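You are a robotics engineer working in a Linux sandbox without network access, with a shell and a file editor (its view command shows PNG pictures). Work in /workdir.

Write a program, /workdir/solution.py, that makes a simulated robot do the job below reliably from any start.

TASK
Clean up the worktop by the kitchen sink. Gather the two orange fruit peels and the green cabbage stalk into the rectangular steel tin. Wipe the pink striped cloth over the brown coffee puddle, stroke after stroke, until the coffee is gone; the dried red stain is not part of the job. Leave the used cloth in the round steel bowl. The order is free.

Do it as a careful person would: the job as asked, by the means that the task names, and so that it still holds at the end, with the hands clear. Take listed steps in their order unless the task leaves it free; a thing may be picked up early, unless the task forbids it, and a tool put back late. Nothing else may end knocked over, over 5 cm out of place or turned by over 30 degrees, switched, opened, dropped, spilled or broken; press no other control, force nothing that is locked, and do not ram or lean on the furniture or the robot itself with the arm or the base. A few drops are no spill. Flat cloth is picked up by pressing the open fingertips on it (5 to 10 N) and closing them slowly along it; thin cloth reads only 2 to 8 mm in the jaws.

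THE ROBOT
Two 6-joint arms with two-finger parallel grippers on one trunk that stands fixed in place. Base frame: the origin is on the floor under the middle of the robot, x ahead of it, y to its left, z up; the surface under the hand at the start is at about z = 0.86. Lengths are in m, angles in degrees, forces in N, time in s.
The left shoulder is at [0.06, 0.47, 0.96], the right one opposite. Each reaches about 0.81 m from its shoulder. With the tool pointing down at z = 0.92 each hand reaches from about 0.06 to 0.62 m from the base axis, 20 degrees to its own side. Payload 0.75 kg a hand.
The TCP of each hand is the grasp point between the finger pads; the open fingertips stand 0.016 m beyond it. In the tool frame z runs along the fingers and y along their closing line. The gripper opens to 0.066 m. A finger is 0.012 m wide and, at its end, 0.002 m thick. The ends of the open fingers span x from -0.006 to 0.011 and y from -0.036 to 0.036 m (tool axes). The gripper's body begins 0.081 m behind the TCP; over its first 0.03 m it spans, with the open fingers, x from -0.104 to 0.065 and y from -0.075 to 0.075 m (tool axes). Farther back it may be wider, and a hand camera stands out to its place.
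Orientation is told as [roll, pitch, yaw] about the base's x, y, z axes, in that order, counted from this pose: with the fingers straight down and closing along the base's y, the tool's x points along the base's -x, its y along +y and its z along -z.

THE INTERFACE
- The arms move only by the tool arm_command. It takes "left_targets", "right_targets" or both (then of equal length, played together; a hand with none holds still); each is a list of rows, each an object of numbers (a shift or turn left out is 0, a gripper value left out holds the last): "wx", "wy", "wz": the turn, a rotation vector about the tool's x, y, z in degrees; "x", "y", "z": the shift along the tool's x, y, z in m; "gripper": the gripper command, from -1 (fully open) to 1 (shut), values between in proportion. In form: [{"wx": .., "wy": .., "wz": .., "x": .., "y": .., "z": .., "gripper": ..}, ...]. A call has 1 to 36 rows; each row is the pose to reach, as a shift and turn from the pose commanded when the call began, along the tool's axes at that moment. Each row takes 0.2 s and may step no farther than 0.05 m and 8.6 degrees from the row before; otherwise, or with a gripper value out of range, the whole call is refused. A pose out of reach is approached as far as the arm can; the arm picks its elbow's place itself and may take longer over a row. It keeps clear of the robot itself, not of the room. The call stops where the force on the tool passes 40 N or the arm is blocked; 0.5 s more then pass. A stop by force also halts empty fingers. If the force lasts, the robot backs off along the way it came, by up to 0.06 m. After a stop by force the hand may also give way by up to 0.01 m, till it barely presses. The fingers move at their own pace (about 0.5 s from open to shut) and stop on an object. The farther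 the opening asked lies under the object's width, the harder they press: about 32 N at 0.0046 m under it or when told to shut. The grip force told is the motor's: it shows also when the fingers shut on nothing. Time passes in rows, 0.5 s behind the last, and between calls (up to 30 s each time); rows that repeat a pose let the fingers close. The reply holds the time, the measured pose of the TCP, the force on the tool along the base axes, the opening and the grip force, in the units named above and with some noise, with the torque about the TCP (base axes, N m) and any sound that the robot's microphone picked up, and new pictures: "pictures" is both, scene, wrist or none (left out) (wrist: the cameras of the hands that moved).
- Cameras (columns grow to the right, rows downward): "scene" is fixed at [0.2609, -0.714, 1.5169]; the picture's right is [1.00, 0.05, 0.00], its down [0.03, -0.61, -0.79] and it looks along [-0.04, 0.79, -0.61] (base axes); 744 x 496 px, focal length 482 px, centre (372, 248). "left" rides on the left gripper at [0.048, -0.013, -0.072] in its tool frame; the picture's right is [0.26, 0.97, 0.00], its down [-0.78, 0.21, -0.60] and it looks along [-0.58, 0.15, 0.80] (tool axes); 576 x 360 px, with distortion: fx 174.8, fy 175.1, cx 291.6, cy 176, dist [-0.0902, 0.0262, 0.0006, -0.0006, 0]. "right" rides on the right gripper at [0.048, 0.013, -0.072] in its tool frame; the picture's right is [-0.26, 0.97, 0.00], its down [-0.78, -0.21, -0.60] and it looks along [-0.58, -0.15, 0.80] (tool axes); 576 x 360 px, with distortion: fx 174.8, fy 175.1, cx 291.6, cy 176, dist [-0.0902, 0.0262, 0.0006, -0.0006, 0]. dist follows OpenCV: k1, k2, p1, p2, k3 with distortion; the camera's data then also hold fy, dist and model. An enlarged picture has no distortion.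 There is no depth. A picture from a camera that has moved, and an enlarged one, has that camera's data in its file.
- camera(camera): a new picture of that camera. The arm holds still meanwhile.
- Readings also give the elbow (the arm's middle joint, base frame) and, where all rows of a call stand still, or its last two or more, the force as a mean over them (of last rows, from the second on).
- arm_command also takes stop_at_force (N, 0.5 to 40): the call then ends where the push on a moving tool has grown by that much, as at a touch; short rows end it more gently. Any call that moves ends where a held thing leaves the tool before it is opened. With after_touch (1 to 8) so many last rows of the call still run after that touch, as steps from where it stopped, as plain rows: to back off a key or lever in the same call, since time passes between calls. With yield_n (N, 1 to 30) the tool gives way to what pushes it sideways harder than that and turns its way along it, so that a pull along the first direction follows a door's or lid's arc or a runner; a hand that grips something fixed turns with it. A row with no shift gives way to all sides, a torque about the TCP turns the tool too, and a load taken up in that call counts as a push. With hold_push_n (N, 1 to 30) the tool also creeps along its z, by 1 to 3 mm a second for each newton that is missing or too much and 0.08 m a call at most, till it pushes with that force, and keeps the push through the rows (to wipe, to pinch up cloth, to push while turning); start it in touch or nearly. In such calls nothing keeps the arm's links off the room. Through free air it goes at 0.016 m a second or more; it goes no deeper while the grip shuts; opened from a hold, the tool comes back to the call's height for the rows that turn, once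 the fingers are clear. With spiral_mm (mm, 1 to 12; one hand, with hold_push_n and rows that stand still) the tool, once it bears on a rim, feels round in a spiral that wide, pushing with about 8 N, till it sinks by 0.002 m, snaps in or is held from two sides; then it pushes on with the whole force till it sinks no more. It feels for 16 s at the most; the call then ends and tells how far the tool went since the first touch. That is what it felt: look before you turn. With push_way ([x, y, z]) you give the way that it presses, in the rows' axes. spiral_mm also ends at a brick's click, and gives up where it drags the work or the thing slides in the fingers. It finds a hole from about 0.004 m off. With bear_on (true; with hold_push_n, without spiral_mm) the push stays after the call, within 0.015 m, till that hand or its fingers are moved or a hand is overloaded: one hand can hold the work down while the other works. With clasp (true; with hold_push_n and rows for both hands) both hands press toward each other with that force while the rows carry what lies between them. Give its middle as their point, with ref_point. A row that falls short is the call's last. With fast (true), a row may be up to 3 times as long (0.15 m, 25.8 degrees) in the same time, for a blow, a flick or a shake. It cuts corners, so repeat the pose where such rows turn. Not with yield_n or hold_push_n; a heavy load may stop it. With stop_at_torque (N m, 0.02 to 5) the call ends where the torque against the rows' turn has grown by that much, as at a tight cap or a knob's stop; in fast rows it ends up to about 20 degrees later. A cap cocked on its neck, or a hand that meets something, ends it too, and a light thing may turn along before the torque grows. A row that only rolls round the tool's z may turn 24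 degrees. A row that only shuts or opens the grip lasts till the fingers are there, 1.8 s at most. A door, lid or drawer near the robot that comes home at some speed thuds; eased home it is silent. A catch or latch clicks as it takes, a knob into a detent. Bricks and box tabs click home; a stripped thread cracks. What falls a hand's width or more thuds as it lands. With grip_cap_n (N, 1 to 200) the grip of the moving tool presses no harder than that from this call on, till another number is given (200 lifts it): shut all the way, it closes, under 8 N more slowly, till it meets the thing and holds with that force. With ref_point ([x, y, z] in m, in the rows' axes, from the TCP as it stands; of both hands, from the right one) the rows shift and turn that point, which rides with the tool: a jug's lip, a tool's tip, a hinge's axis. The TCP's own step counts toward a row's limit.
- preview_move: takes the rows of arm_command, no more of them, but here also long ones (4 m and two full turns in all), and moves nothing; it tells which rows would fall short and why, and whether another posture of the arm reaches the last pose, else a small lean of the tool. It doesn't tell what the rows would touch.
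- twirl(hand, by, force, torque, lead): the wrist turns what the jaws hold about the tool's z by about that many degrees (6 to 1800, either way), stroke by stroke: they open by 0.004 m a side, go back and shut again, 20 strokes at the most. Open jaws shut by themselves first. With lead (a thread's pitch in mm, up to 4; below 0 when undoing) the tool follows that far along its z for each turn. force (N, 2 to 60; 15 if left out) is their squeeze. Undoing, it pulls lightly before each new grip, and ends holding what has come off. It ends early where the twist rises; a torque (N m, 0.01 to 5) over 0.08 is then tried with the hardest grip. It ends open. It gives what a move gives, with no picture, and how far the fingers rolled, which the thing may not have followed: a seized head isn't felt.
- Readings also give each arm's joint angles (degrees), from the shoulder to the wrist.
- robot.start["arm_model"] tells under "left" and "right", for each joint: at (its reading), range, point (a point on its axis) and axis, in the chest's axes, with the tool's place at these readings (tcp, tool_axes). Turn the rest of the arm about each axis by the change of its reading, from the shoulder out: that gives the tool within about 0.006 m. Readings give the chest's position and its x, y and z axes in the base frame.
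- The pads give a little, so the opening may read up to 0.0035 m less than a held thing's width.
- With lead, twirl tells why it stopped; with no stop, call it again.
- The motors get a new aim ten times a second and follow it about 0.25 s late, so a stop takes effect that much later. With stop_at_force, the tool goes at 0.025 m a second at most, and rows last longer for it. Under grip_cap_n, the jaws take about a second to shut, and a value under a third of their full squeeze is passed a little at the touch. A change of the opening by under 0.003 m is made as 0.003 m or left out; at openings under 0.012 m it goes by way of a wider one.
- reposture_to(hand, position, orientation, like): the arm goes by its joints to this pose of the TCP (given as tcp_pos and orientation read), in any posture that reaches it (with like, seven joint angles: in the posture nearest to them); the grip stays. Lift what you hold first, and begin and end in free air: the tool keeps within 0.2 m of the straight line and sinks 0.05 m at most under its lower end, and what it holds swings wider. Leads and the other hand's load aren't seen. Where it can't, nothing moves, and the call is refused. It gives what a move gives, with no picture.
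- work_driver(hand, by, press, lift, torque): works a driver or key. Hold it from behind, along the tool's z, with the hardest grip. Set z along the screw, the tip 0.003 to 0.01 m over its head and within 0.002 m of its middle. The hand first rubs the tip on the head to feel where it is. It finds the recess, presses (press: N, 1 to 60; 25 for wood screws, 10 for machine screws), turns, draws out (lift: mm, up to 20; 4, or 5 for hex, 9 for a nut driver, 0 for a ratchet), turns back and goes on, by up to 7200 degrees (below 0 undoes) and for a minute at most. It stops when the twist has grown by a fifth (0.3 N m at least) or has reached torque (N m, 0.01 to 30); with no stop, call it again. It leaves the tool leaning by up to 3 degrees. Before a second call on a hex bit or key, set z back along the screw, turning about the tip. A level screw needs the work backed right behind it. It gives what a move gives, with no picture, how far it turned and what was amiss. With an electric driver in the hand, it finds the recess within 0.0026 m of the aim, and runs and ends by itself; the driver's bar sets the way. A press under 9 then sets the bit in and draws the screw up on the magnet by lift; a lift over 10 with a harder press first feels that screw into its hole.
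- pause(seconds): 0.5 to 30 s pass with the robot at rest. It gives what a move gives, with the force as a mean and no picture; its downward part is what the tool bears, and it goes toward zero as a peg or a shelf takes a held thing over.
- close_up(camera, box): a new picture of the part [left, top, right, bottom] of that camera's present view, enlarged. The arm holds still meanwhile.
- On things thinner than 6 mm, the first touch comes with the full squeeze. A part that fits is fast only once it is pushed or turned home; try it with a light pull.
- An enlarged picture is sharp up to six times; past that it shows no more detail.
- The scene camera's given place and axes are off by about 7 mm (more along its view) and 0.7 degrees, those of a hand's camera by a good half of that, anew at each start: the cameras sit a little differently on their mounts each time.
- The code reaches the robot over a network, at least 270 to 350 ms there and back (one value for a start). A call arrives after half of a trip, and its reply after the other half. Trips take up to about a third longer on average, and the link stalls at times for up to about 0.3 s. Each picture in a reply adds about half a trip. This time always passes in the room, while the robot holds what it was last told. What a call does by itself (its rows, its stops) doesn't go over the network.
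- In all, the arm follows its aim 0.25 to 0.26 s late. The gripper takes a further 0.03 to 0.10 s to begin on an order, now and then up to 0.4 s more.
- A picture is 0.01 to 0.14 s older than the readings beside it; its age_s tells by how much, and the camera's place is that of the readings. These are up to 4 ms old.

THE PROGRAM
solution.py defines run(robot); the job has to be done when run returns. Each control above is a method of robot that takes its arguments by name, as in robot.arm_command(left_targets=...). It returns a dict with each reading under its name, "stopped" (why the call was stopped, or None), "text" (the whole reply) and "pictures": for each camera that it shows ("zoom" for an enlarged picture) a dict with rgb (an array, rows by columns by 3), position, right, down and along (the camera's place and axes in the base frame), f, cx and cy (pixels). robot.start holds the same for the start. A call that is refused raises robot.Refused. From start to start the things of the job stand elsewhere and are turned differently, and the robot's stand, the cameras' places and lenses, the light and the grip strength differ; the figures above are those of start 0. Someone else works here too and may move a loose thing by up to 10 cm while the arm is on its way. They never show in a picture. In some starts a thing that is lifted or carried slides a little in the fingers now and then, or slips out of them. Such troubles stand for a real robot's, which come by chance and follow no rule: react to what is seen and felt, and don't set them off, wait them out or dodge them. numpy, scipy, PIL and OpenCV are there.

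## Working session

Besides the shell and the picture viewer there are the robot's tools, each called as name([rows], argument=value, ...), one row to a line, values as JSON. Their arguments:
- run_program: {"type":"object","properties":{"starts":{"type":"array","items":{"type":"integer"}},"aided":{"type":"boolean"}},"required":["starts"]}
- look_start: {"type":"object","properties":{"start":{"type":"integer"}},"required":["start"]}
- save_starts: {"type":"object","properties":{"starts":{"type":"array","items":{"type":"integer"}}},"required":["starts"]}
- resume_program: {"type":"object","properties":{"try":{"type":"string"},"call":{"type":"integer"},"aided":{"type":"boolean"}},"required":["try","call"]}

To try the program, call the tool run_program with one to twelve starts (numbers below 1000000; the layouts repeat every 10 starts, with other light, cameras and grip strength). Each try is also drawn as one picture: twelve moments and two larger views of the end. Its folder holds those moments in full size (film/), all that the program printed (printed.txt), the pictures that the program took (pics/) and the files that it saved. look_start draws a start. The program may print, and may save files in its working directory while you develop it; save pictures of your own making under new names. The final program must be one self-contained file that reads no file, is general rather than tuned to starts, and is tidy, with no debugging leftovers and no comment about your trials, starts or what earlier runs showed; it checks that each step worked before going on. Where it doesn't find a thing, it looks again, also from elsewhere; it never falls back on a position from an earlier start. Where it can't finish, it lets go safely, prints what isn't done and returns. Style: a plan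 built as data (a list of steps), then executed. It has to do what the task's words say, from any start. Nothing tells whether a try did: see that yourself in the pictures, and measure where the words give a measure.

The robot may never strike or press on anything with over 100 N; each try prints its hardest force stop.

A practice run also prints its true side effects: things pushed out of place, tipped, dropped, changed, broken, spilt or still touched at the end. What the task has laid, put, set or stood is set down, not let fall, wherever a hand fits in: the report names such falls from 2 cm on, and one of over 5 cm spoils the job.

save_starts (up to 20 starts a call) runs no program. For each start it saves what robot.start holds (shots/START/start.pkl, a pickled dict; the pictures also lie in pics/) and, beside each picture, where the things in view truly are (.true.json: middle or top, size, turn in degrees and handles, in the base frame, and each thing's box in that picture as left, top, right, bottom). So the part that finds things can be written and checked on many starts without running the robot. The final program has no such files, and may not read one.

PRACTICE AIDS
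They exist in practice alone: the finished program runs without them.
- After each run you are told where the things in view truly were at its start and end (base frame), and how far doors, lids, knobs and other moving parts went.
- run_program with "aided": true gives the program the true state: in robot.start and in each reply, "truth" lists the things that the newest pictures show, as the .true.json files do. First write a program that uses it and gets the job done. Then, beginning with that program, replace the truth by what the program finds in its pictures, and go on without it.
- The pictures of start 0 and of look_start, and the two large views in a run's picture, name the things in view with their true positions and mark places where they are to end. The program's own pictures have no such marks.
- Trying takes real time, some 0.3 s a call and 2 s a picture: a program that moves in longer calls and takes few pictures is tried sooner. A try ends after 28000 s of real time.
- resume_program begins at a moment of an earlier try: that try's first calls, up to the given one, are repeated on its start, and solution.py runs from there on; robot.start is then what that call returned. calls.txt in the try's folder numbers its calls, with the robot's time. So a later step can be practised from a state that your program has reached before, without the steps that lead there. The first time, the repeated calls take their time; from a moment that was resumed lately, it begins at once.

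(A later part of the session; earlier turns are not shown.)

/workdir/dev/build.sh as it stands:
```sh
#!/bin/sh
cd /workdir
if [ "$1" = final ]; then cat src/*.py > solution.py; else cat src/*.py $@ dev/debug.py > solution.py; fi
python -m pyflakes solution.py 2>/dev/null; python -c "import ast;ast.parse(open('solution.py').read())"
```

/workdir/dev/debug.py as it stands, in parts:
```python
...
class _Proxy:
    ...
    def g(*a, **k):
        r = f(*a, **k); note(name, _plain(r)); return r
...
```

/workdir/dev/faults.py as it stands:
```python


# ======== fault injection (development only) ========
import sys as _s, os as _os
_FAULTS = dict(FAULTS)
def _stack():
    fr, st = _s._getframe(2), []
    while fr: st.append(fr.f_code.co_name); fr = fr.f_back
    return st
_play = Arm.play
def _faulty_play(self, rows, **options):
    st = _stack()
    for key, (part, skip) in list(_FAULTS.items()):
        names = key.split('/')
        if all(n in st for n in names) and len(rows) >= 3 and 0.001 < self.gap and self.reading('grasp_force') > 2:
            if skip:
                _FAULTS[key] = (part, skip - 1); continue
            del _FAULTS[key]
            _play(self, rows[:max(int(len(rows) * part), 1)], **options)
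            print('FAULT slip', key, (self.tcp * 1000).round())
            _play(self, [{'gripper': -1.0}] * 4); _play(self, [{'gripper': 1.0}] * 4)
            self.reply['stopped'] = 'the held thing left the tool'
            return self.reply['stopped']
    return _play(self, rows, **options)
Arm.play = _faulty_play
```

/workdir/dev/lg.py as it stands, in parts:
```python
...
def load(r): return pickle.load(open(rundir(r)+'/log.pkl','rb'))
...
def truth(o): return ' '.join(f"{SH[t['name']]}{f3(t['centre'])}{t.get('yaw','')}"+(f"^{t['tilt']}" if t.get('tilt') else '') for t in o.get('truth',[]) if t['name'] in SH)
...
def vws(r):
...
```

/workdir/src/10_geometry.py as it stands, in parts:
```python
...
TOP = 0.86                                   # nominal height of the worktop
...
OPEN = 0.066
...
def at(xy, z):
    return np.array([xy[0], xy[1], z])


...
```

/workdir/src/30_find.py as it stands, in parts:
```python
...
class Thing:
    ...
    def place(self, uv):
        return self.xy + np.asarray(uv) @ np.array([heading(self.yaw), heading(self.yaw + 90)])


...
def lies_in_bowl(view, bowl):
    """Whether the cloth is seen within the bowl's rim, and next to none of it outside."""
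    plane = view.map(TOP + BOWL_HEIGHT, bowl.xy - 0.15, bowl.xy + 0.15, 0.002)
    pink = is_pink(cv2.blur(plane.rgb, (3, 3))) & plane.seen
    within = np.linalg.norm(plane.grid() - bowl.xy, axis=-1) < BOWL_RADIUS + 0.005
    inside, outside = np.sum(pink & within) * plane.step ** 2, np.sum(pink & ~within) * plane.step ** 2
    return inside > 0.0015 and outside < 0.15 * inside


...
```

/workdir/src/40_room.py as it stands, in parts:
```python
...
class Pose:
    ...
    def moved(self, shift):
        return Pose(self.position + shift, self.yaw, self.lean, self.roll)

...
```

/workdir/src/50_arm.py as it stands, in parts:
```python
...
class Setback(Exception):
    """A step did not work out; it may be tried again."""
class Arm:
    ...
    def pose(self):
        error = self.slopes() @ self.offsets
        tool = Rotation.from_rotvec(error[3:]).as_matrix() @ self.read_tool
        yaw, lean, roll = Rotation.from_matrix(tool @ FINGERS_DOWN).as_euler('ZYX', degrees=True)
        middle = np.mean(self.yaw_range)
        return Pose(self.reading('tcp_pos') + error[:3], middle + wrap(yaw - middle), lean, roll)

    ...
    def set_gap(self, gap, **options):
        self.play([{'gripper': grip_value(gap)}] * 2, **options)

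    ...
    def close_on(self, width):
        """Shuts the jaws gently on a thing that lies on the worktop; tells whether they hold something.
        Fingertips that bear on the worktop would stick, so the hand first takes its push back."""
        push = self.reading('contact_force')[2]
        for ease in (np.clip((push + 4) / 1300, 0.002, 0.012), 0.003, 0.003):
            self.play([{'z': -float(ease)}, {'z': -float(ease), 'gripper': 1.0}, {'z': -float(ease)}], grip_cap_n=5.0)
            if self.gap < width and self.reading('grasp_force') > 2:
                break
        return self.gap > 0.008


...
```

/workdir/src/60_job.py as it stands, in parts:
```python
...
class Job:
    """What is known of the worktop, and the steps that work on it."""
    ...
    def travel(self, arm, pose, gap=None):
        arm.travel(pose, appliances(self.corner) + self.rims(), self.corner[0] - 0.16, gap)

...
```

View /workdir/dev/z.png

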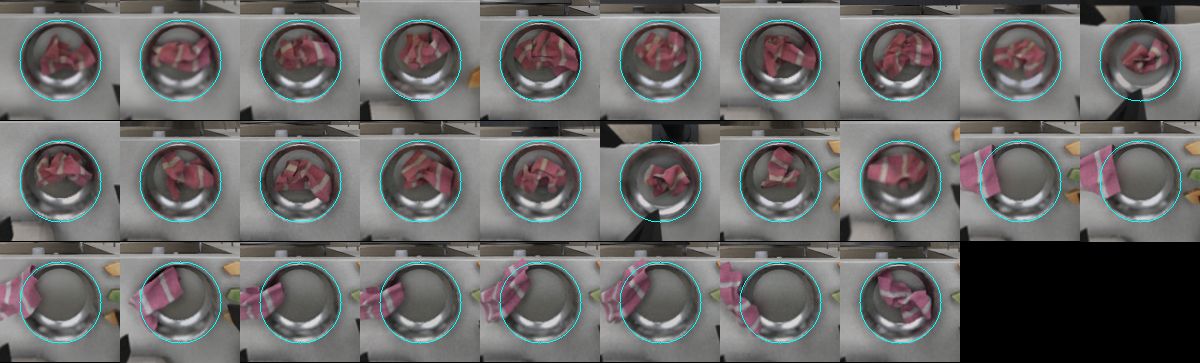

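```bash
cd /workdir && python - <<'E'
def sub(f,a,b):
    s=open(f).read(); assert s.count(a)==1,(f,a,s.count(a)); open(f,'w').write(s.replace(a,b))
sub('src/30_find.py',"return inside > 0.0015 and outside < 0.15 * inside","return inside > 0.0015 and outside < 0.0002")
E
cat > dev/f_mix.py <<'E'

FAULTS = {'deposit/travel': (0.55, 0), 'pick/move': (0.7, 3)}
PLAN = PLAN[:7] + PLAN[-2:]
PLAN[-2].needs = ''
_lower, _drops = Job.lower_into_bowl, [0.055]
def _dropping(self):
    if _drops:
        d = _drops.pop(0); arm = self.right
        self.travel(arm, Pose(at(self.bowl.xy + (0, -d), TOP + 0.17), -60.0))
        print('FAULT drop at', d)
        arm.set_gap(OPEN); arm.set_gap(OPEN); arm.set_gap(0.0); arm.set_gap(0.0)
        raise Setback('left the tool')
    if 'bowl' not in _done:
        _done.add('bowl'); self.bowl = Thing(self.bowl.xy + (-0.02, -0.08)); print('FAULT bowl belief')
    _lower(self)
Job.lower_into_bowl = _dropping
_done, _dep, _choose = set(), Job.deposit, Job.choose_grasp
def deposit(self, doubt):
    if self.gathered == 1 and 'tin' not in _done:
        _done.add('tin'); self.tin = replace(self.tin, xy=self.tin.xy + (-0.02, 0.05)); print('FAULT tin belief')
    if self.gathered == 2 and 'tin2' not in _done:
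        _done.add('tin2'); self.tin = replace(self.tin, xy=self.tin.place((0.0, 0.025))); print('FAULT tin belief 25 mm across')
    _dep(self, doubt)
Job.deposit = deposit
def choose_grasp(self):
    scrap, aim = _choose(self)
    if self.gathered == 1 and 'scrap' not in _done:
        _done.add('scrap'); d = np.array([-0.03, 0.04]); print('FAULT scrap belief')
        scrap = replace(scrap, xy=scrap.xy + d); aim.pose = aim.pose.moved(at(d, 0))
    return scrap, aim
Job.choose_grasp = choose_grasp
E
dev/build.sh dev/f_mix.py dev/faults.py
```

```text
(no output)
```

run_program(starts=[101,106,107], aided=true)

```text
start 101: the program ran to its end; ended at 539 s after 249 calls; force stops 0; side effects: dish cloth was laid on the spill, not wiped over it; picture: runs/022_start101/film.png
truly, at the start (base frame, m): fruit peel middle [0.329, 0.049, 0.867], turned -90.0 degrees; steel loaf tin middle [0.394, 0.256, 0.89], turned -25.0 degrees; cabbage stalk middle [0.391, 0.057, 0.867], turned 88.0 degrees; fruit peel middle [0.439, 0.049, 0.867], turned -90.0 degrees; dish cloth middle [0.403, -0.253, 0.861], its own corners [[0.329, -0.173, 0.861], [0.324, -0.322, 0.862], [0.474, -0.33, 0.861], [0.478, -0.18, 0.862]], 100% lying open; scrap bowl middle [0.39, -0.08, 0.88], turned -90.0 degrees; UV steriliser start button middle [0.523, 0.11, 1.175], slid to -0.0 (shut 0.0, open 0.002); steriliser door middle [0.516, 0.226, 1.009], turned to 0.0 degrees (shut 0.0, open 100.0); food waste dryer start button middle [0.518, -0.28, 1.03], slid to -0.0 (shut 0.0, open 0.002); dishwasher program dial middle [0.306, -0.148, 0.737], turned to 0.0 degrees (shut 0.0, open 240.0); food waste dryer lid middle [0.648, -0.22, 1.124], turned to -0.0 degrees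 (shut 0.0, open 95.0); UV steriliser middle [0.665, 0.23, 1.035], turned -90.0 degrees; food waste dryer middle [0.65, -0.22, 0.97], turned -90.0 degrees
truly, at the end (base frame, m): fruit peel middle [0.382, 0.232, 0.871], turned -27.0 degrees; steel loaf tin middle [0.394, 0.256, 0.89], turned -25.0 degrees; cabbage stalk middle [0.401, 0.274, 0.871], turned -25.0 degrees; fruit peel middle [0.386, 0.241, 0.885], turned 149.0 degrees; dish cloth middle [0.399, -0.095, 0.885], its own corners [[0.355, -0.036, 0.867], [0.373, -0.128, 0.867], [0.426, -0.092, 0.867], [0.407, -0.051, 0.867]], 32% lying open; scrap bowl middle [0.395, -0.08, 0.88], turned -93.0 degrees; food waste dryer start button middle [0.518, -0.28, 1.03], slid to -0.0 (shut 0.0, open 0.002); steriliser door middle [0.516, 0.226, 1.009], turned to 0.0 degrees (shut 0.0, open 100.0); UV steriliser start button middle [0.523, 0.11, 1.175], slid to -0.0 (shut 0.0, open 0.002); dial middle [0.48, 0.53, 0.908], turned to 0.0 degrees (shut 0.0, open 355.0); kitchen timer middle [0.48, 0.53, 0.877], turned -90.0 degrees; food waste dryer lid middle [0.648, -0.22, 1.124], turned to -0.0 degrees (shut 0.0, open 95.0); gas hob front left knob middle [0.415, 0.625, 0.88], turned to 0.0 degrees (shut 0.0, open 160.0); UV steriliser middle [0.665, 0.23, 1.035], turned -90.0 degrees; food waste dryer middle [0.65, -0.22, 0.97], turned -90.0 degrees; dishwasher program dial middle [0.306, -0.148, 0.737], turned to 0.0 degrees (shut 0.0, open 240.0)
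truly, parts that move: UV steriliser start button slides from 0 (shut) to 2 (open) mm: -0 at the start, -0 to -0 on the way, -0 at the end; steriliser door turns from 0 (shut) to 100 (open) degrees: 0 at the start, 0 to 0 on the way, 0 at the end; food waste dryer start button slides from 0 (shut) to 2 (open) mm: -0 at the start, -0 to -0 on the way, -0 at the end; dishwasher program dial turns from 0 (shut) to 240 (open) degrees: 0 at the start, 0 to 0 on the way, 0 at the end; food waste dryer lid turns from 0 (shut) to 95 (open) degrees: -0 at the start, -0 to -0 on the way, -0 at the end; dishwasher start button slides from 0 (shut) to 2 (open) mm: -0 at the start, -0 to -0 on the way, -0 at the end; dial turns from 0 (shut) to 355 (open) degrees: 0 at the start, 0 to 0 on the way, 0 at the end; cutlery drawer slides from 0 (shut) to 390 (open) mm: 0 at the start, 0 to 0 on the way, 0 at the end
FAULT slip deposit/travel [ 354.  151. 1014.]
gather the first scrap: the left hand was stopped: the held thing left the tool
FAULT slip pick/move [352. 114. 954.]
gather the first scrap: the left hand was stopped: the held thing left the tool
FAULT scrap belief
gather the second scrap: the scrap is no longer where it was
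FAULT tin belief
gather the second scrap: the tin does not seem to be where it was
gather the third scrap: the fingers did not close on the scrap
FAULT tin belief 25 mm across
gather the third scrap: the tin does not seem to be where it was
FAULT drop at 0.055
leave the cloth in the bowl: left the tool
leave the cloth in the bowl: the cloth is no longer where it was
FAULT bowl belief
All done.
cpu 51 s

start 106: the program ran to its end; ended at 460 s after 211 calls; force stops 0; side effects: scrap on the floor; dish cloth was laid on the spill, not wiped over it; picture: runs/022_start106/film.png
truly, at the start (base frame, m): fruit peel middle [0.279, 0.049, 0.867], turned -90.0 degrees; steel loaf tin middle [0.348, 0.246, 0.89], turned 41.0 degrees; cabbage stalk middle [0.334, 0.054, 0.867], turned -90.0 degrees; fruit peel middle [0.401, 0.043, 0.867], turned -31.0 degrees; dish cloth middle [0.353, -0.253, 0.861], its own corners [[0.279, -0.173, 0.861], [0.274, -0.322, 0.862], [0.424, -0.33, 0.861], [0.428, -0.18, 0.862]], 100% lying open; scrap bowl middle [0.359, -0.086, 0.88], turned -6.0 degrees; UV steriliser start button middle [0.474, 0.11, 1.175], slid to -0.0 (shut 0.0, open 0.002); steriliser door middle [0.466, 0.226, 1.009], turned to 0.0 degrees (shut 0.0, open 100.0); food waste dryer start button middle [0.468, -0.28, 1.03], slid to -0.0 (shut 0.0, open 0.002); food waste dryer lid middle [0.598, -0.22, 1.124], turned to -0.0 degrees (shut 0.0, open 95.0); dishwasher program dial middle [0.256, -0.148, 0.737], turned to 0.0 degrees (shut 0.0, open 240.0); UV steriliser middle [0.615, 0.23, 1.035], turned -90.0 degrees; food waste dryer middle [0.6, -0.22, 0.97], turned -90.0 degrees
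truly, at the end (base frame, m): fruit peel middle [0.036, 0.351, 0.007], turned -39.0 degrees; steel loaf tin middle [0.347, 0.248, 0.89], turned 41.0 degrees; cabbage stalk middle [0.32, 0.284, 0.871], turned 45.0 degrees; fruit peel middle [0.373, 0.224, 0.871], turned -139.0 degrees; dish cloth middle [0.362, -0.094, 0.889], its own corners [[0.328, -0.054, 0.867], [0.341, -0.116, 0.867], [0.409, -0.134, 0.873], [0.363, -0.039, 0.867]], 25% lying open; scrap bowl middle [0.359, -0.086, 0.88], turned -5.0 degrees; food waste dryer start button middle [0.468, -0.28, 1.03], slid to -0.0 (shut 0.0, open 0.002); steriliser door middle [0.466, 0.226, 1.009], turned to 0.0 degrees (shut 0.0, open 100.0); dial middle [0.43, 0.53, 0.908], turned to 0.0 degrees (shut 0.0, open 355.0); UV steriliser start button middle [0.474, 0.11, 1.175], slid to -0.0 (shut 0.0, open 0.002); kitchen timer middle [0.43, 0.53, 0.877], turned -90.0 degrees; food waste dryer lid middle [0.598, -0.22, 1.124], turned to -0.0 degrees (shut 0.0, open 95.0); pepper mill middle [0.55, 0.5, 0.95], turned -90.0 degrees; gas hob front left knob middle [0.365, 0.625, 0.88], turned to 0.0 degrees (shut 0.0, open 160.0); UV steriliser middle [0.615, 0.23, 1.035], turned -90.0 degrees; food waste dryer middle [0.6, -0.22, 0.97], turned -90.0 degrees
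truly, parts that move: UV steriliser start button slides from 0 (shut) to 2 (open) mm: -0 at the start, -0 to -0 on the way, -0 at the end; steriliser door turns from 0 (shut) to 100 (open) degrees: 0 at the start, 0 to 0 on the way, 0 at the end; food waste dryer start button slides from 0 (shut) to 2 (open) mm: -0 at the start, -0 to -0 on the way, -0 at the end; food waste dryer lid turns from 0 (shut) to 95 (open) degrees: -0 at the start, -0 to -0 on the way, -0 at the end; dishwasher program dial turns from 0 (shut) to 240 (open) degrees: 0 at the start, 0 to 0 on the way, 0 at the end; dial turns from 0 (shut) to 355 (open) degrees: 0 at the start, 0 to 0 on the way, 0 at the end; cutlery drawer slides from 0 (shut) to 390 (open) mm: 0 at the start, 0 to 0 on the way, 0 at the end; utensil drawer slides from 0 (shut) to 390 (open) mm: 0 at the start, 0 to 0 on the way, 0 at the end
FAULT slip deposit/travel [ 296.  159. 1015.]
gather the first scrap: the left hand was stopped: the held thing left the tool
FAULT slip pick/move [287. 138. 944.]
gather the first scrap: the left hand was stopped: the held thing left the tool
FAULT scrap belief
gather the second scrap: the scrap is no longer where it was
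FAULT tin belief
gather the second scrap: the tin does not seem to be where it was
make sure that no scrap is left: only 2 of the scraps went into the tin, and no other is in sight
make sure that no scrap is left: only 2 of the scraps went into the tin, and no other is in sight
make sure that no scrap is left: only 2 of the scraps went into the tin, and no other is in sight
FAULT drop at 0.055
leave the cloth in the bowl: left the tool
leave the cloth in the bowl: the cloth is no longer where it was
FAULT bowl belief
Not done: make sure that no scrap is left
cpu 40 s

start 107: the program ran to its end; ended at 496 s after 225 calls; force stops 0; side effects: dish cloth was laid on the spill, not wiped over it; picture: runs/022_start107/film.png
truly, at the start (base frame, m): fruit peel middle [0.276, 0.143, 0.867], turned -136.0 degrees; steel loaf tin middle [0.308, 0.278, 0.89], turned 27.0 degrees; cabbage stalk middle [0.284, 0.054, 0.867], turned -90.0 degrees; fruit peel middle [0.348, 0.074, 0.867], turned -21.0 degrees; dish cloth middle [0.303, -0.253, 0.861], its own corners [[0.229, -0.173, 0.861], [0.224, -0.322, 0.862], [0.374, -0.33, 0.861], [0.378, -0.18, 0.862]], 100% lying open; scrap bowl middle [0.29, -0.08, 0.88], turned -90.0 degrees; food waste dryer start button middle [0.418, -0.28, 1.03], slid to -0.0 (shut 0.0, open 0.002); UV steriliser start button middle [0.423, 0.11, 1.175], slid to -0.0 (shut 0.0, open 0.002); steriliser door middle [0.416, 0.226, 1.009], turned to 0.0 degrees (shut 0.0, open 100.0); food waste dryer lid middle [0.548, -0.22, 1.124], turned to -0.0 degrees (shut 0.0, open 95.0); food waste dryer middle [0.55, -0.22, 0.97], turned -90.0 degrees; UV steriliser middle [0.565, 0.23, 1.035], turned -90.0 degrees
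truly, at the end (base frame, m): fruit peel middle [0.319, 0.257, 0.871], turned 23.0 degrees; steel loaf tin middle [0.308, 0.278, 0.89], turned 27.0 degrees; cabbage stalk middle [0.29, 0.315, 0.871], turned -158.0 degrees; fruit peel middle [0.304, 0.278, 0.879], turned -156.0 degrees; dish cloth middle [0.284, -0.089, 0.884], its own corners [[0.313, -0.04, 0.868], [0.284, -0.109, 0.867], [0.33, -0.125, 0.867], [0.308, -0.031, 0.87]], 32% lying open; scrap bowl middle [0.291, -0.08, 0.88], turned -90.0 degrees; food waste dryer start button middle [0.418, -0.28, 1.03], slid to -0.0 (shut 0.0, open 0.002); steriliser door middle [0.416, 0.226, 1.009], turned to 0.0 degrees (shut 0.0, open 100.0); dial middle [0.38, 0.53, 0.908], turned to 0.0 degrees (shut 0.0, open 355.0); UV steriliser start button middle [0.423, 0.11, 1.175], slid to -0.0 (shut 0.0, open 0.002); kitchen timer middle [0.38, 0.53, 0.877], turned -90.0 degrees; food waste dryer lid middle [0.548, -0.22, 1.124], turned to -0.0 degrees (shut 0.0, open 95.0); pepper mill middle [0.5, 0.5, 0.95], turned -90.0 degrees; gas hob front left knob middle [0.315, 0.625, 0.88], turned to 0.0 degrees (shut 0.0, open 160.0); food waste dryer middle [0.55, -0.22, 0.97], turned -90.0 degrees; UV steriliser middle [0.565, 0.23, 1.035], turned -90.0 degrees
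truly, parts that move: food waste dryer start button slides from 0 (shut) to 2 (open) mm: -0 at the start, -0 to -0 on the way, -0 at the end; UV steriliser start button slides from 0 (shut) to 2 (open) mm: -0 at the start, -0 to -0 on the way, -0 at the end; steriliser door turns from 0 (shut) to 100 (open) degrees: 0 at the start, 0 to 0 on the way, 0 at the end; food waste dryer lid turns from 0 (shut) to 95 (open) degrees: -0 at the start, -0 to -0 on the way, -0 at the end; dishwasher program dial turns from 0 (shut) to 240 (open) degrees: 0 at the start, 0 to 0 on the way, 0 at the end; dial turns from 0 (shut) to 355 (open) degrees: 0 at the start, 0 to 0 on the way, 0 at the end; cutlery drawer slides from 0 (shut) to 390 (open) mm: 0 at the start, 0 to 0 on the way, 0 at the end; gas hob front left knob turns from 0 (shut) to 160 (open) degrees: 0 at the start, 0 to 0 on the way, 0 at the end
FAULT slip deposit/travel [ 284.  205. 1007.]
gather the first scrap: the left hand was stopped: the held thing left the tool
FAULT slip pick/move [284.  54. 944.]
gather the first scrap: the left hand was stopped: the held thing left the tool
FAULT scrap belief
gather the second scrap: the scrap is no longer where it was
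FAULT tin belief
gather the second scrap: the tin does not seem to be where it was
FAULT tin belief 25 mm across
gather the third scrap: the tin does not seem to be where it was
FAULT drop at 0.055
leave the cloth in the bowl: left the tool
leave the cloth in the bowl: the cloth is no longer where it was
FAULT bowl belief
All done.
cpu 43 s
```

```bash
cd /workdir; python dev/lg.py 022_start106 18 62 | grep -v -E "find_door|find_bowl" | sed -E 's/ C\(.*//; s/_faulty_play//' | cut -c1-150
```

```text
18 l close_on/ (272,49,878) (1,0,-92) F (-3,7,0) g28.8/5 
       touch miss -0.8 offsets [-0.3  0.3 -0.1  0.9  1.  -1.3] 0.9
19 l pick/ (271,50,890) (0,2,-92) F (1,0,-9) g28.8/5 
20 l pick/ (274,46,986) (0,2,-92) F (0,-1,-10) g28.8/4 
21 PIC6 deposit/deposit TRUE p(276,46,975)-90.0^2 T(348,246,890)41.0 s(334,54,867)-90.0 p(401,43,867)-31.0
       best_aim (317,270,885) 41,0,10 c107.4 t2.7
22 l travel/ (298,157,1016) (3,-1,-23) F (10,-15,2) g28.8/5 
23 l travel/ (298,158,1016) (3,-1,-23) F (11,-16,4) g65.9/0 
24 l travel/ (297,160,1017) (3,-1,-23) F (6,-10,-2) g0.0/7 the held thing left the tool
25 l travel/ (267,88,1121) (-1,-14,-14) F (-6,17,-11) g65.9/0 
26 PIC7 scraps_in_sight/look_from TRUE p(294,136,867)-108.0^180 T(348,246,890)41.0 s(334,54,867)-90.0 p(401,43,867)-31.0
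       find_tin (344,243)131° s0.52
       find_tin (355,-87)-1° s0.27
       find_scraps p(399,42)-32° s0.88 p(293,136)74° s0.89 s(333,54)89° s0.81
       best_grasp (293,134,876) -106,0,0 c4.8 t0.0
27 l travel/ (296,127,989) (2,-1,-105) F (2,-4,6) g49.9/0 
28 l travel/ (295,131,955) (2,0,-105) F (0,-1,6) g49.9/0 
29 PIC8 come_down_on/sight 
       find_scraps p(289,137)67° s0.85
30 l come_down_on/ (292,134,928) (1,0,-105) F (2,-1,6) g49.9/0 
31 l come_down_on/ (293,133,899) (2,0,-106) F (3,-2,7) g49.9/0 
32 PIC9 come_down_on/sight 
       find_scraps p(289,138)70° s0.80
33 l sink/ (290,135,877) (1,0,-106) F (-3,3,-2) g49.9/0 row 8 (left hand): force
34 l sink/ (290,134,877) (1,0,-106) F (1,0,-1) g49.9/0 row 3 (left hand): force
35 l close_on/ (289,136,878) (1,0,-105) F (1,1,1) g29.1/6 
       touch miss 0.1 offsets [-0.3  0.3 -0.1  0.9  1.1 -1.3] 0.9
36 l pick/ (287,138,892) (0,1,-105) F (0,0,-10) g29.1/6 
37 l pick/ (289,136,945) (0,1,-106) F (0,0,-10) g29.1/6 
38 l pick/ (289,136,947) (0,1,-106) F (0,0,-8) g65.9/0 
39 l pick/ (289,135,949) (0,1,-106) F (5,-7,-3) g0.0/0 the held thing left the tool
40 l withdraw/ (290,134,983) (0,1,-106) F (1,0,-9) g0.0/0 
41 l travel/ (271,88,1127) (-2,-15,-14) F (-6,16,-12) g65.9/0 
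42 PIC10 scraps_in_sight/look_from TRUE p(36,351,7)-39.0^180 T(348,246,890)41.0 s(334,54,867)-90.0 p(401,43,867)-31.0
       find_tin (344,244)131° s0.56
       find_tin (355,-85)-0° s0.29
       find_scraps p(398,43)-33° s0.89 s(332,54)90° s0.78
       best_grasp (332,52,876) -90,0,0 c3.9 t4.2
43 l travel/ (332,48,987) (2,-1,-89) F (-14,19,-7) g49.9/0 
44 l travel/ (334,47,959) (2,-1,-89) F (1,-3,6) g49.9/0 
45 PIC11 come_down_on/sight 
       find_scraps s(330,55)88° s0.82
46 l come_down_on/ (333,51,927) (2,-1,-90) F (2,-3,6) g49.9/0 
47 l come_down_on/ (331,52,902) (1,-1,-90) F (2,-3,7) g49.9/0 
48 PIC12 come_down_on/sight 
       find_scraps s(329,56)89° s0.77
49 l sink/ (332,52,877) (1,-1,-90) F (3,-3,1) g49.9/0 row 9 (left hand): force
50 l sink/ (330,54,877) (1,0,-89) F (-8,14,-2) g49.9/0 row 2 (left hand): force
51 l close_on/ (330,54,879) (1,0,-89) F (-1,2,0) g28.8/6 
       touch miss -0.0 offsets [-0.3  0.3 -0.1  0.9  1.1 -1.3] 0.9
52 l pick/ (329,56,890) (0,2,-89) F (-2,3,-8) g28.8/6 
53 l pick/ (332,52,984) (0,2,-89) F (-1,2,-9) g28.8/6 
54 PIC13 deposit/deposit TRUE p(36,351,7)-39.0^180 T(348,246,890)41.0 s(334,51,973)-90.0^2 p(401,43,867)-31.0
       best_aim (318,272,885) 41,0,10 c107.4 t2.7
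55 l travel/ (300,50,988) (0,2,-89) F (14,-22,5) g28.8/6 
56 l travel/ (300,268,1037) (7,0,42) F (12,-12,2) g28.8/6 
57 l travel/ (316,274,1034) (8,-1,43) F (-12,8,-7) g28.8/6 
58 l travel/ (322,271,1030) (9,-1,43) F (-12,10,-7) g28.8/6 
59 PIC14 deposit/follow_tin TRUE p(36,351,7)-39.0^180 T(348,246,890)41.0 s(324,278,1020)42.0^10 p(401,43,867)-31.0
       find_tin (345,248)132° s0.47
60 l deposit/ (324,272,966) (8,-1,43) F (0,-1,7) g28.8/6 
61 PIC15 deposit/follow_tin TRUE p(36,351,7)-39.0^180 T(348,246,890)41.0 s(326,279,955)42.0^10 p(401,43,867)-31.0
       find_tin (345,247)133° s0.40
62 l sink/ (321,273,886) (9,-1,43) F (2,-2,9) g28.5/6 
```

```bash
cd /workdir && python dev/lg.py 022_start101 1 999 | grep -v -E "find_door|find_bowl|find_tin|travel/" | sed -E 's/ C\(.*//; s/_faulty_play//' | cut -c1-150 > /tmp/l.txt; n=$(grep -n "best_grasp" /tmp/l.txt | awk -F: '{print $1}' | tr '\n' ' '); echo $n; grep -n "best_grasp\|close_on" /tmp/l.txt
```

```text
10 30 46 64 93 99 130 144 162
10:       best_grasp (326,50,876) -91,0,0 c4.0 t0.0
22:21 l close_on/ (324,51,879) (-1,-2,-91) F (-8,12,0) g29.0/6 
30:       best_grasp (355,143,878) -82,22,3 c61.1 t4.2
40:39 l close_on/ (354,144,879) (2,19,-82) F (-2,4,0) g29.0/6 
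46:       best_grasp (347,130,877) -74,15,0 c11.4 t0.0
55:54 l close_on/ (345,128,877) (-2,13,-74) F (-2,3,0) g29.0/4 
64:       best_grasp (354,113,876) -75,0,0 c3.0 t0.0
73:70 l close_on/ (351,109,878) (-2,-1,-75) F (0,0,0) g29.0/6 
93:       best_grasp (385,55,880) -95,10,7 c57.9 t2.1
99:       best_grasp (385,55,880) -94,10,7 c51.3 t1.7
108:104 l close_on/ (386,54,883) (7,7,-95) F (-9,14,0) g31.0/5 
130:       best_grasp (432,52,881) 82,-7,-9 c127.2 t15.7
139:134 l close_on/ (441,49,891) (-10,-4,81) F (2,-4,4) g0.0/13 
144:       best_grasp (448,41,881) -130,22,8 c291.3 t151.5
156:150 l close_on/ (445,42,883) (8,20,-130) F (8,-11,1) g33.3/5 
162:       best_grasp (370,87,876) 65,0,0 c4.7 t0.0
173:167 l close_on/ (371,86,878) (0,2,65) F (-4,4,1) g29.0/6 
```

```bash
cd /workdir && sed -n '128,143p' /tmp/l.txt; python - <<'E'
import sys; sys.path.insert(0,'/workdir/dev')
from lg import *
V=vws('022_start101')
L=load('022_start101'); k=0
for e in L:
    if e[0] in('note','start'): continue
    k+=1
    if 128<=k<=135: print(k,truth(e[3]).split(' C(')[0], {a:b for a,b in e[2].items() if 'targets' not in a}, [ {a:round(b,4) for a,b in r.items() if a in 'xyz'} for r in e[2].get('left_targets',[])][-1:])
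E
```

```text
125 PIC32 scraps_in_sight/look_from 
       find_scraps p(435,53)89° s0.86
       best_grasp (432,52,881) 82,-7,-9 c127.2 t15.7
128 PIC33 come_down_on/sight 
       find_scraps p(437,56)-88° s0.85
129 l come_down_on/ (427,47,919) (-7,-6,80) F (20,-27,3) g52.8/0 
130 l come_down_on/ (430,49,907) (-8,-5,81) F (20,-27,1) g52.8/0 
131 PIC34 come_down_on/sight 
       find_scraps p(436,55)-86° s0.83
132 l sink/ (440,49,883) (-10,-3,81) F (3,-3,4) g52.8/0 
133 l sink/ (440,50,884) (-10,-3,81) F (-14,16,-4) g52.8/0 row 2 (left hand): force
134 l close_on/ (441,49,891) (-10,-4,81) F (2,-4,4) g0.0/13 
135 l set_gap/ (441,50,889) (-10,-4,81) F (-5,6,0) g52.1/0 
136 l withdraw/ (425,43,975) (-9,-4,81) F (-9,11,-9) g52.1/0 
138 PIC35 scraps_in_sight/look_from TRUE p(384,234,871)-27.0 T(394,256,890)-25.0 s(401,274,871)-25.0 p(461,45,867)-104.0
       find_scraps p(457,48)76° s0.86
128 p(384,234,871)-27.0 T(394,256,890)-25.0 s(401,274,871)-25.0 p(439,49,867)-90.0 {'camera': 'left'} []
129 p(384,234,871)-27.0 T(394,256,890)-25.0 s(401,274,871)-25.0 p(439,49,867)-90.0 {} [{'x': -0.0046, 'y': -0.0008, 'z': 0.0149}]
130 p(384,234,871)-27.0 T(394,256,890)-25.0 s(401,274,871)-25.0 p(439,49,867)-90.0 {} [{'x': -0.0015, 'y': -0.0022, 'z': 0.0135}]
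131 p(384,234,871)-27.0 T(394,256,890)-25.0 s(401,274,871)-25.0 p(439,49,867)-90.0 {'camera': 'left'} []
132 p(384,234,871)-27.0 T(394,256,890)-25.0 s(401,274,871)-25.0 p(439,49,867)-90.0 {'stop_at_force': 5.0} [{'x': -0.0006, 'y': -0.001, 'z': 0.0453}]
133 p(384,234,871)-27.0 T(394,256,890)-25.0 s(401,274,871)-25.0 p(439,49,867)-90.0 {'stop_at_force': 5.0} [{'x': -0.0027, 'y': 0.0063, 'z': 0.0199}]
134 p(384,234,871)-27.0 T(394,256,890)-25.0 s(401,274,871)-25.0 p(461,45,867)-104.0 {'grip_cap_n': 5.0} [{'z': -0.002}]
135 p(384,234,871)-27.0 T(394,256,890)-25.0 s(401,274,871)-25.0 p(461,45,867)-104.0 {} [{}]
```

```bash
cd /workdir && cat > dev/risestat.py <<'E'
import sys,glob,os; sys.path.insert(0,'/workdir/dev')
from lg import *
rows=[]
for d in sorted(glob.glob('/workdir/runs/*')):
    r=os.path.basename(d)
    if not any(r.startswith(p) for p in sys.argv[1:]): continue
    L=load(r); prev=None
    for e in L:
        if e[0]=='note':
            if e[1][0]=='best_grasp': g=e[1][1]
            continue
        n,st,kw,o=e
        if n!='arm_command': continue
        if 'close_on' in st:
            rows.append((r[:3]+r[9:],[x for x in pst.split('/') if x in('sink','press_on','close_on')][-1],bool(prev['stopped']),round(prev['left_contact_force'][2]),round(-kw['left_targets'][0]['z']*1000),round((o['left_tcp_pos'][2]-prev['left_tcp_pos'][2])*1000,1),round(o['left_finger_gap']*1000),round(g['pose']['roll']),round(g['pose']['lean'])))
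        prev,pst=o,st
for x in sorted(rows,key=lambda x:(x[1],x[2],x[3])):
    if abs(x[7])>3 or x[5]>3 or x[1]=='close_on' or x[6]>33: print(*x)
A=np.array([x[3:7] for x in rows if x[1]=='sink']); print(len(rows),len(A),np.percentile(A[:,0],[0,25,50,75,100]),np.percentile(A[:,2],[0,25,50,75,100]))
E
echo "run before stopped Fz ease rise gap roll lean"; python dev/risestat.py 017 018 022
```

```text
run before stopped Fz ease rise gap roll lean
022107 press_on False 7 9 -0.5 30 5 -32
01783 press_on False 8 9 1.1 32 -15 -16
01840514 press_on False 9 10 -1.1 38 5 37
018777778 press_on False 9 10 2.6 35 1 23
0185621 press_on False 11 12 -0.8 32 -7 -6
022101 sink True -4 2 7.1 0 -9 -7
018777778 sink True -3 2 4.8 30 -5 -19
01762 sink True -2 2 3.3 30 2 22
01773 sink True -2 2 3.9 30 0 0
022101 sink True -2 2 2.2 31 7 10
0181203 sink True -1 3 -0.6 47 -8 36
0185621 sink True 0 3 0.1 31 8 -3
01763 sink True 1 4 -1.4 36 -8 36
01773 sink True 1 4 -1.2 38 -8 37
018350 sink True 1 4 -1.0 33 -6 36
018777778 sink True 2 4 1.6 30 4 18
022101 sink True 6 8 3.6 33 8 22
59 46 [-4. -2. -1.  0.  6.] [-1.4    0.3    0.7    1.925  7.1  ]
```

```bash
cd /workdir && python - <<'E'
def sub(f,a,b):
    s=open(f).read(); assert s.count(a)==1,(f,a,s.count(a)); open(f,'w').write(s.replace(a,b))
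sub('src/50_arm.py',"np.clip((push + 4) / 1300, 0.002, 0.012)","np.clip((push + 2.5) / 1100, 0.0, 0.012)")
E
dev/build.sh; cp -r src dev/src_023
```

```text
(no output)
```

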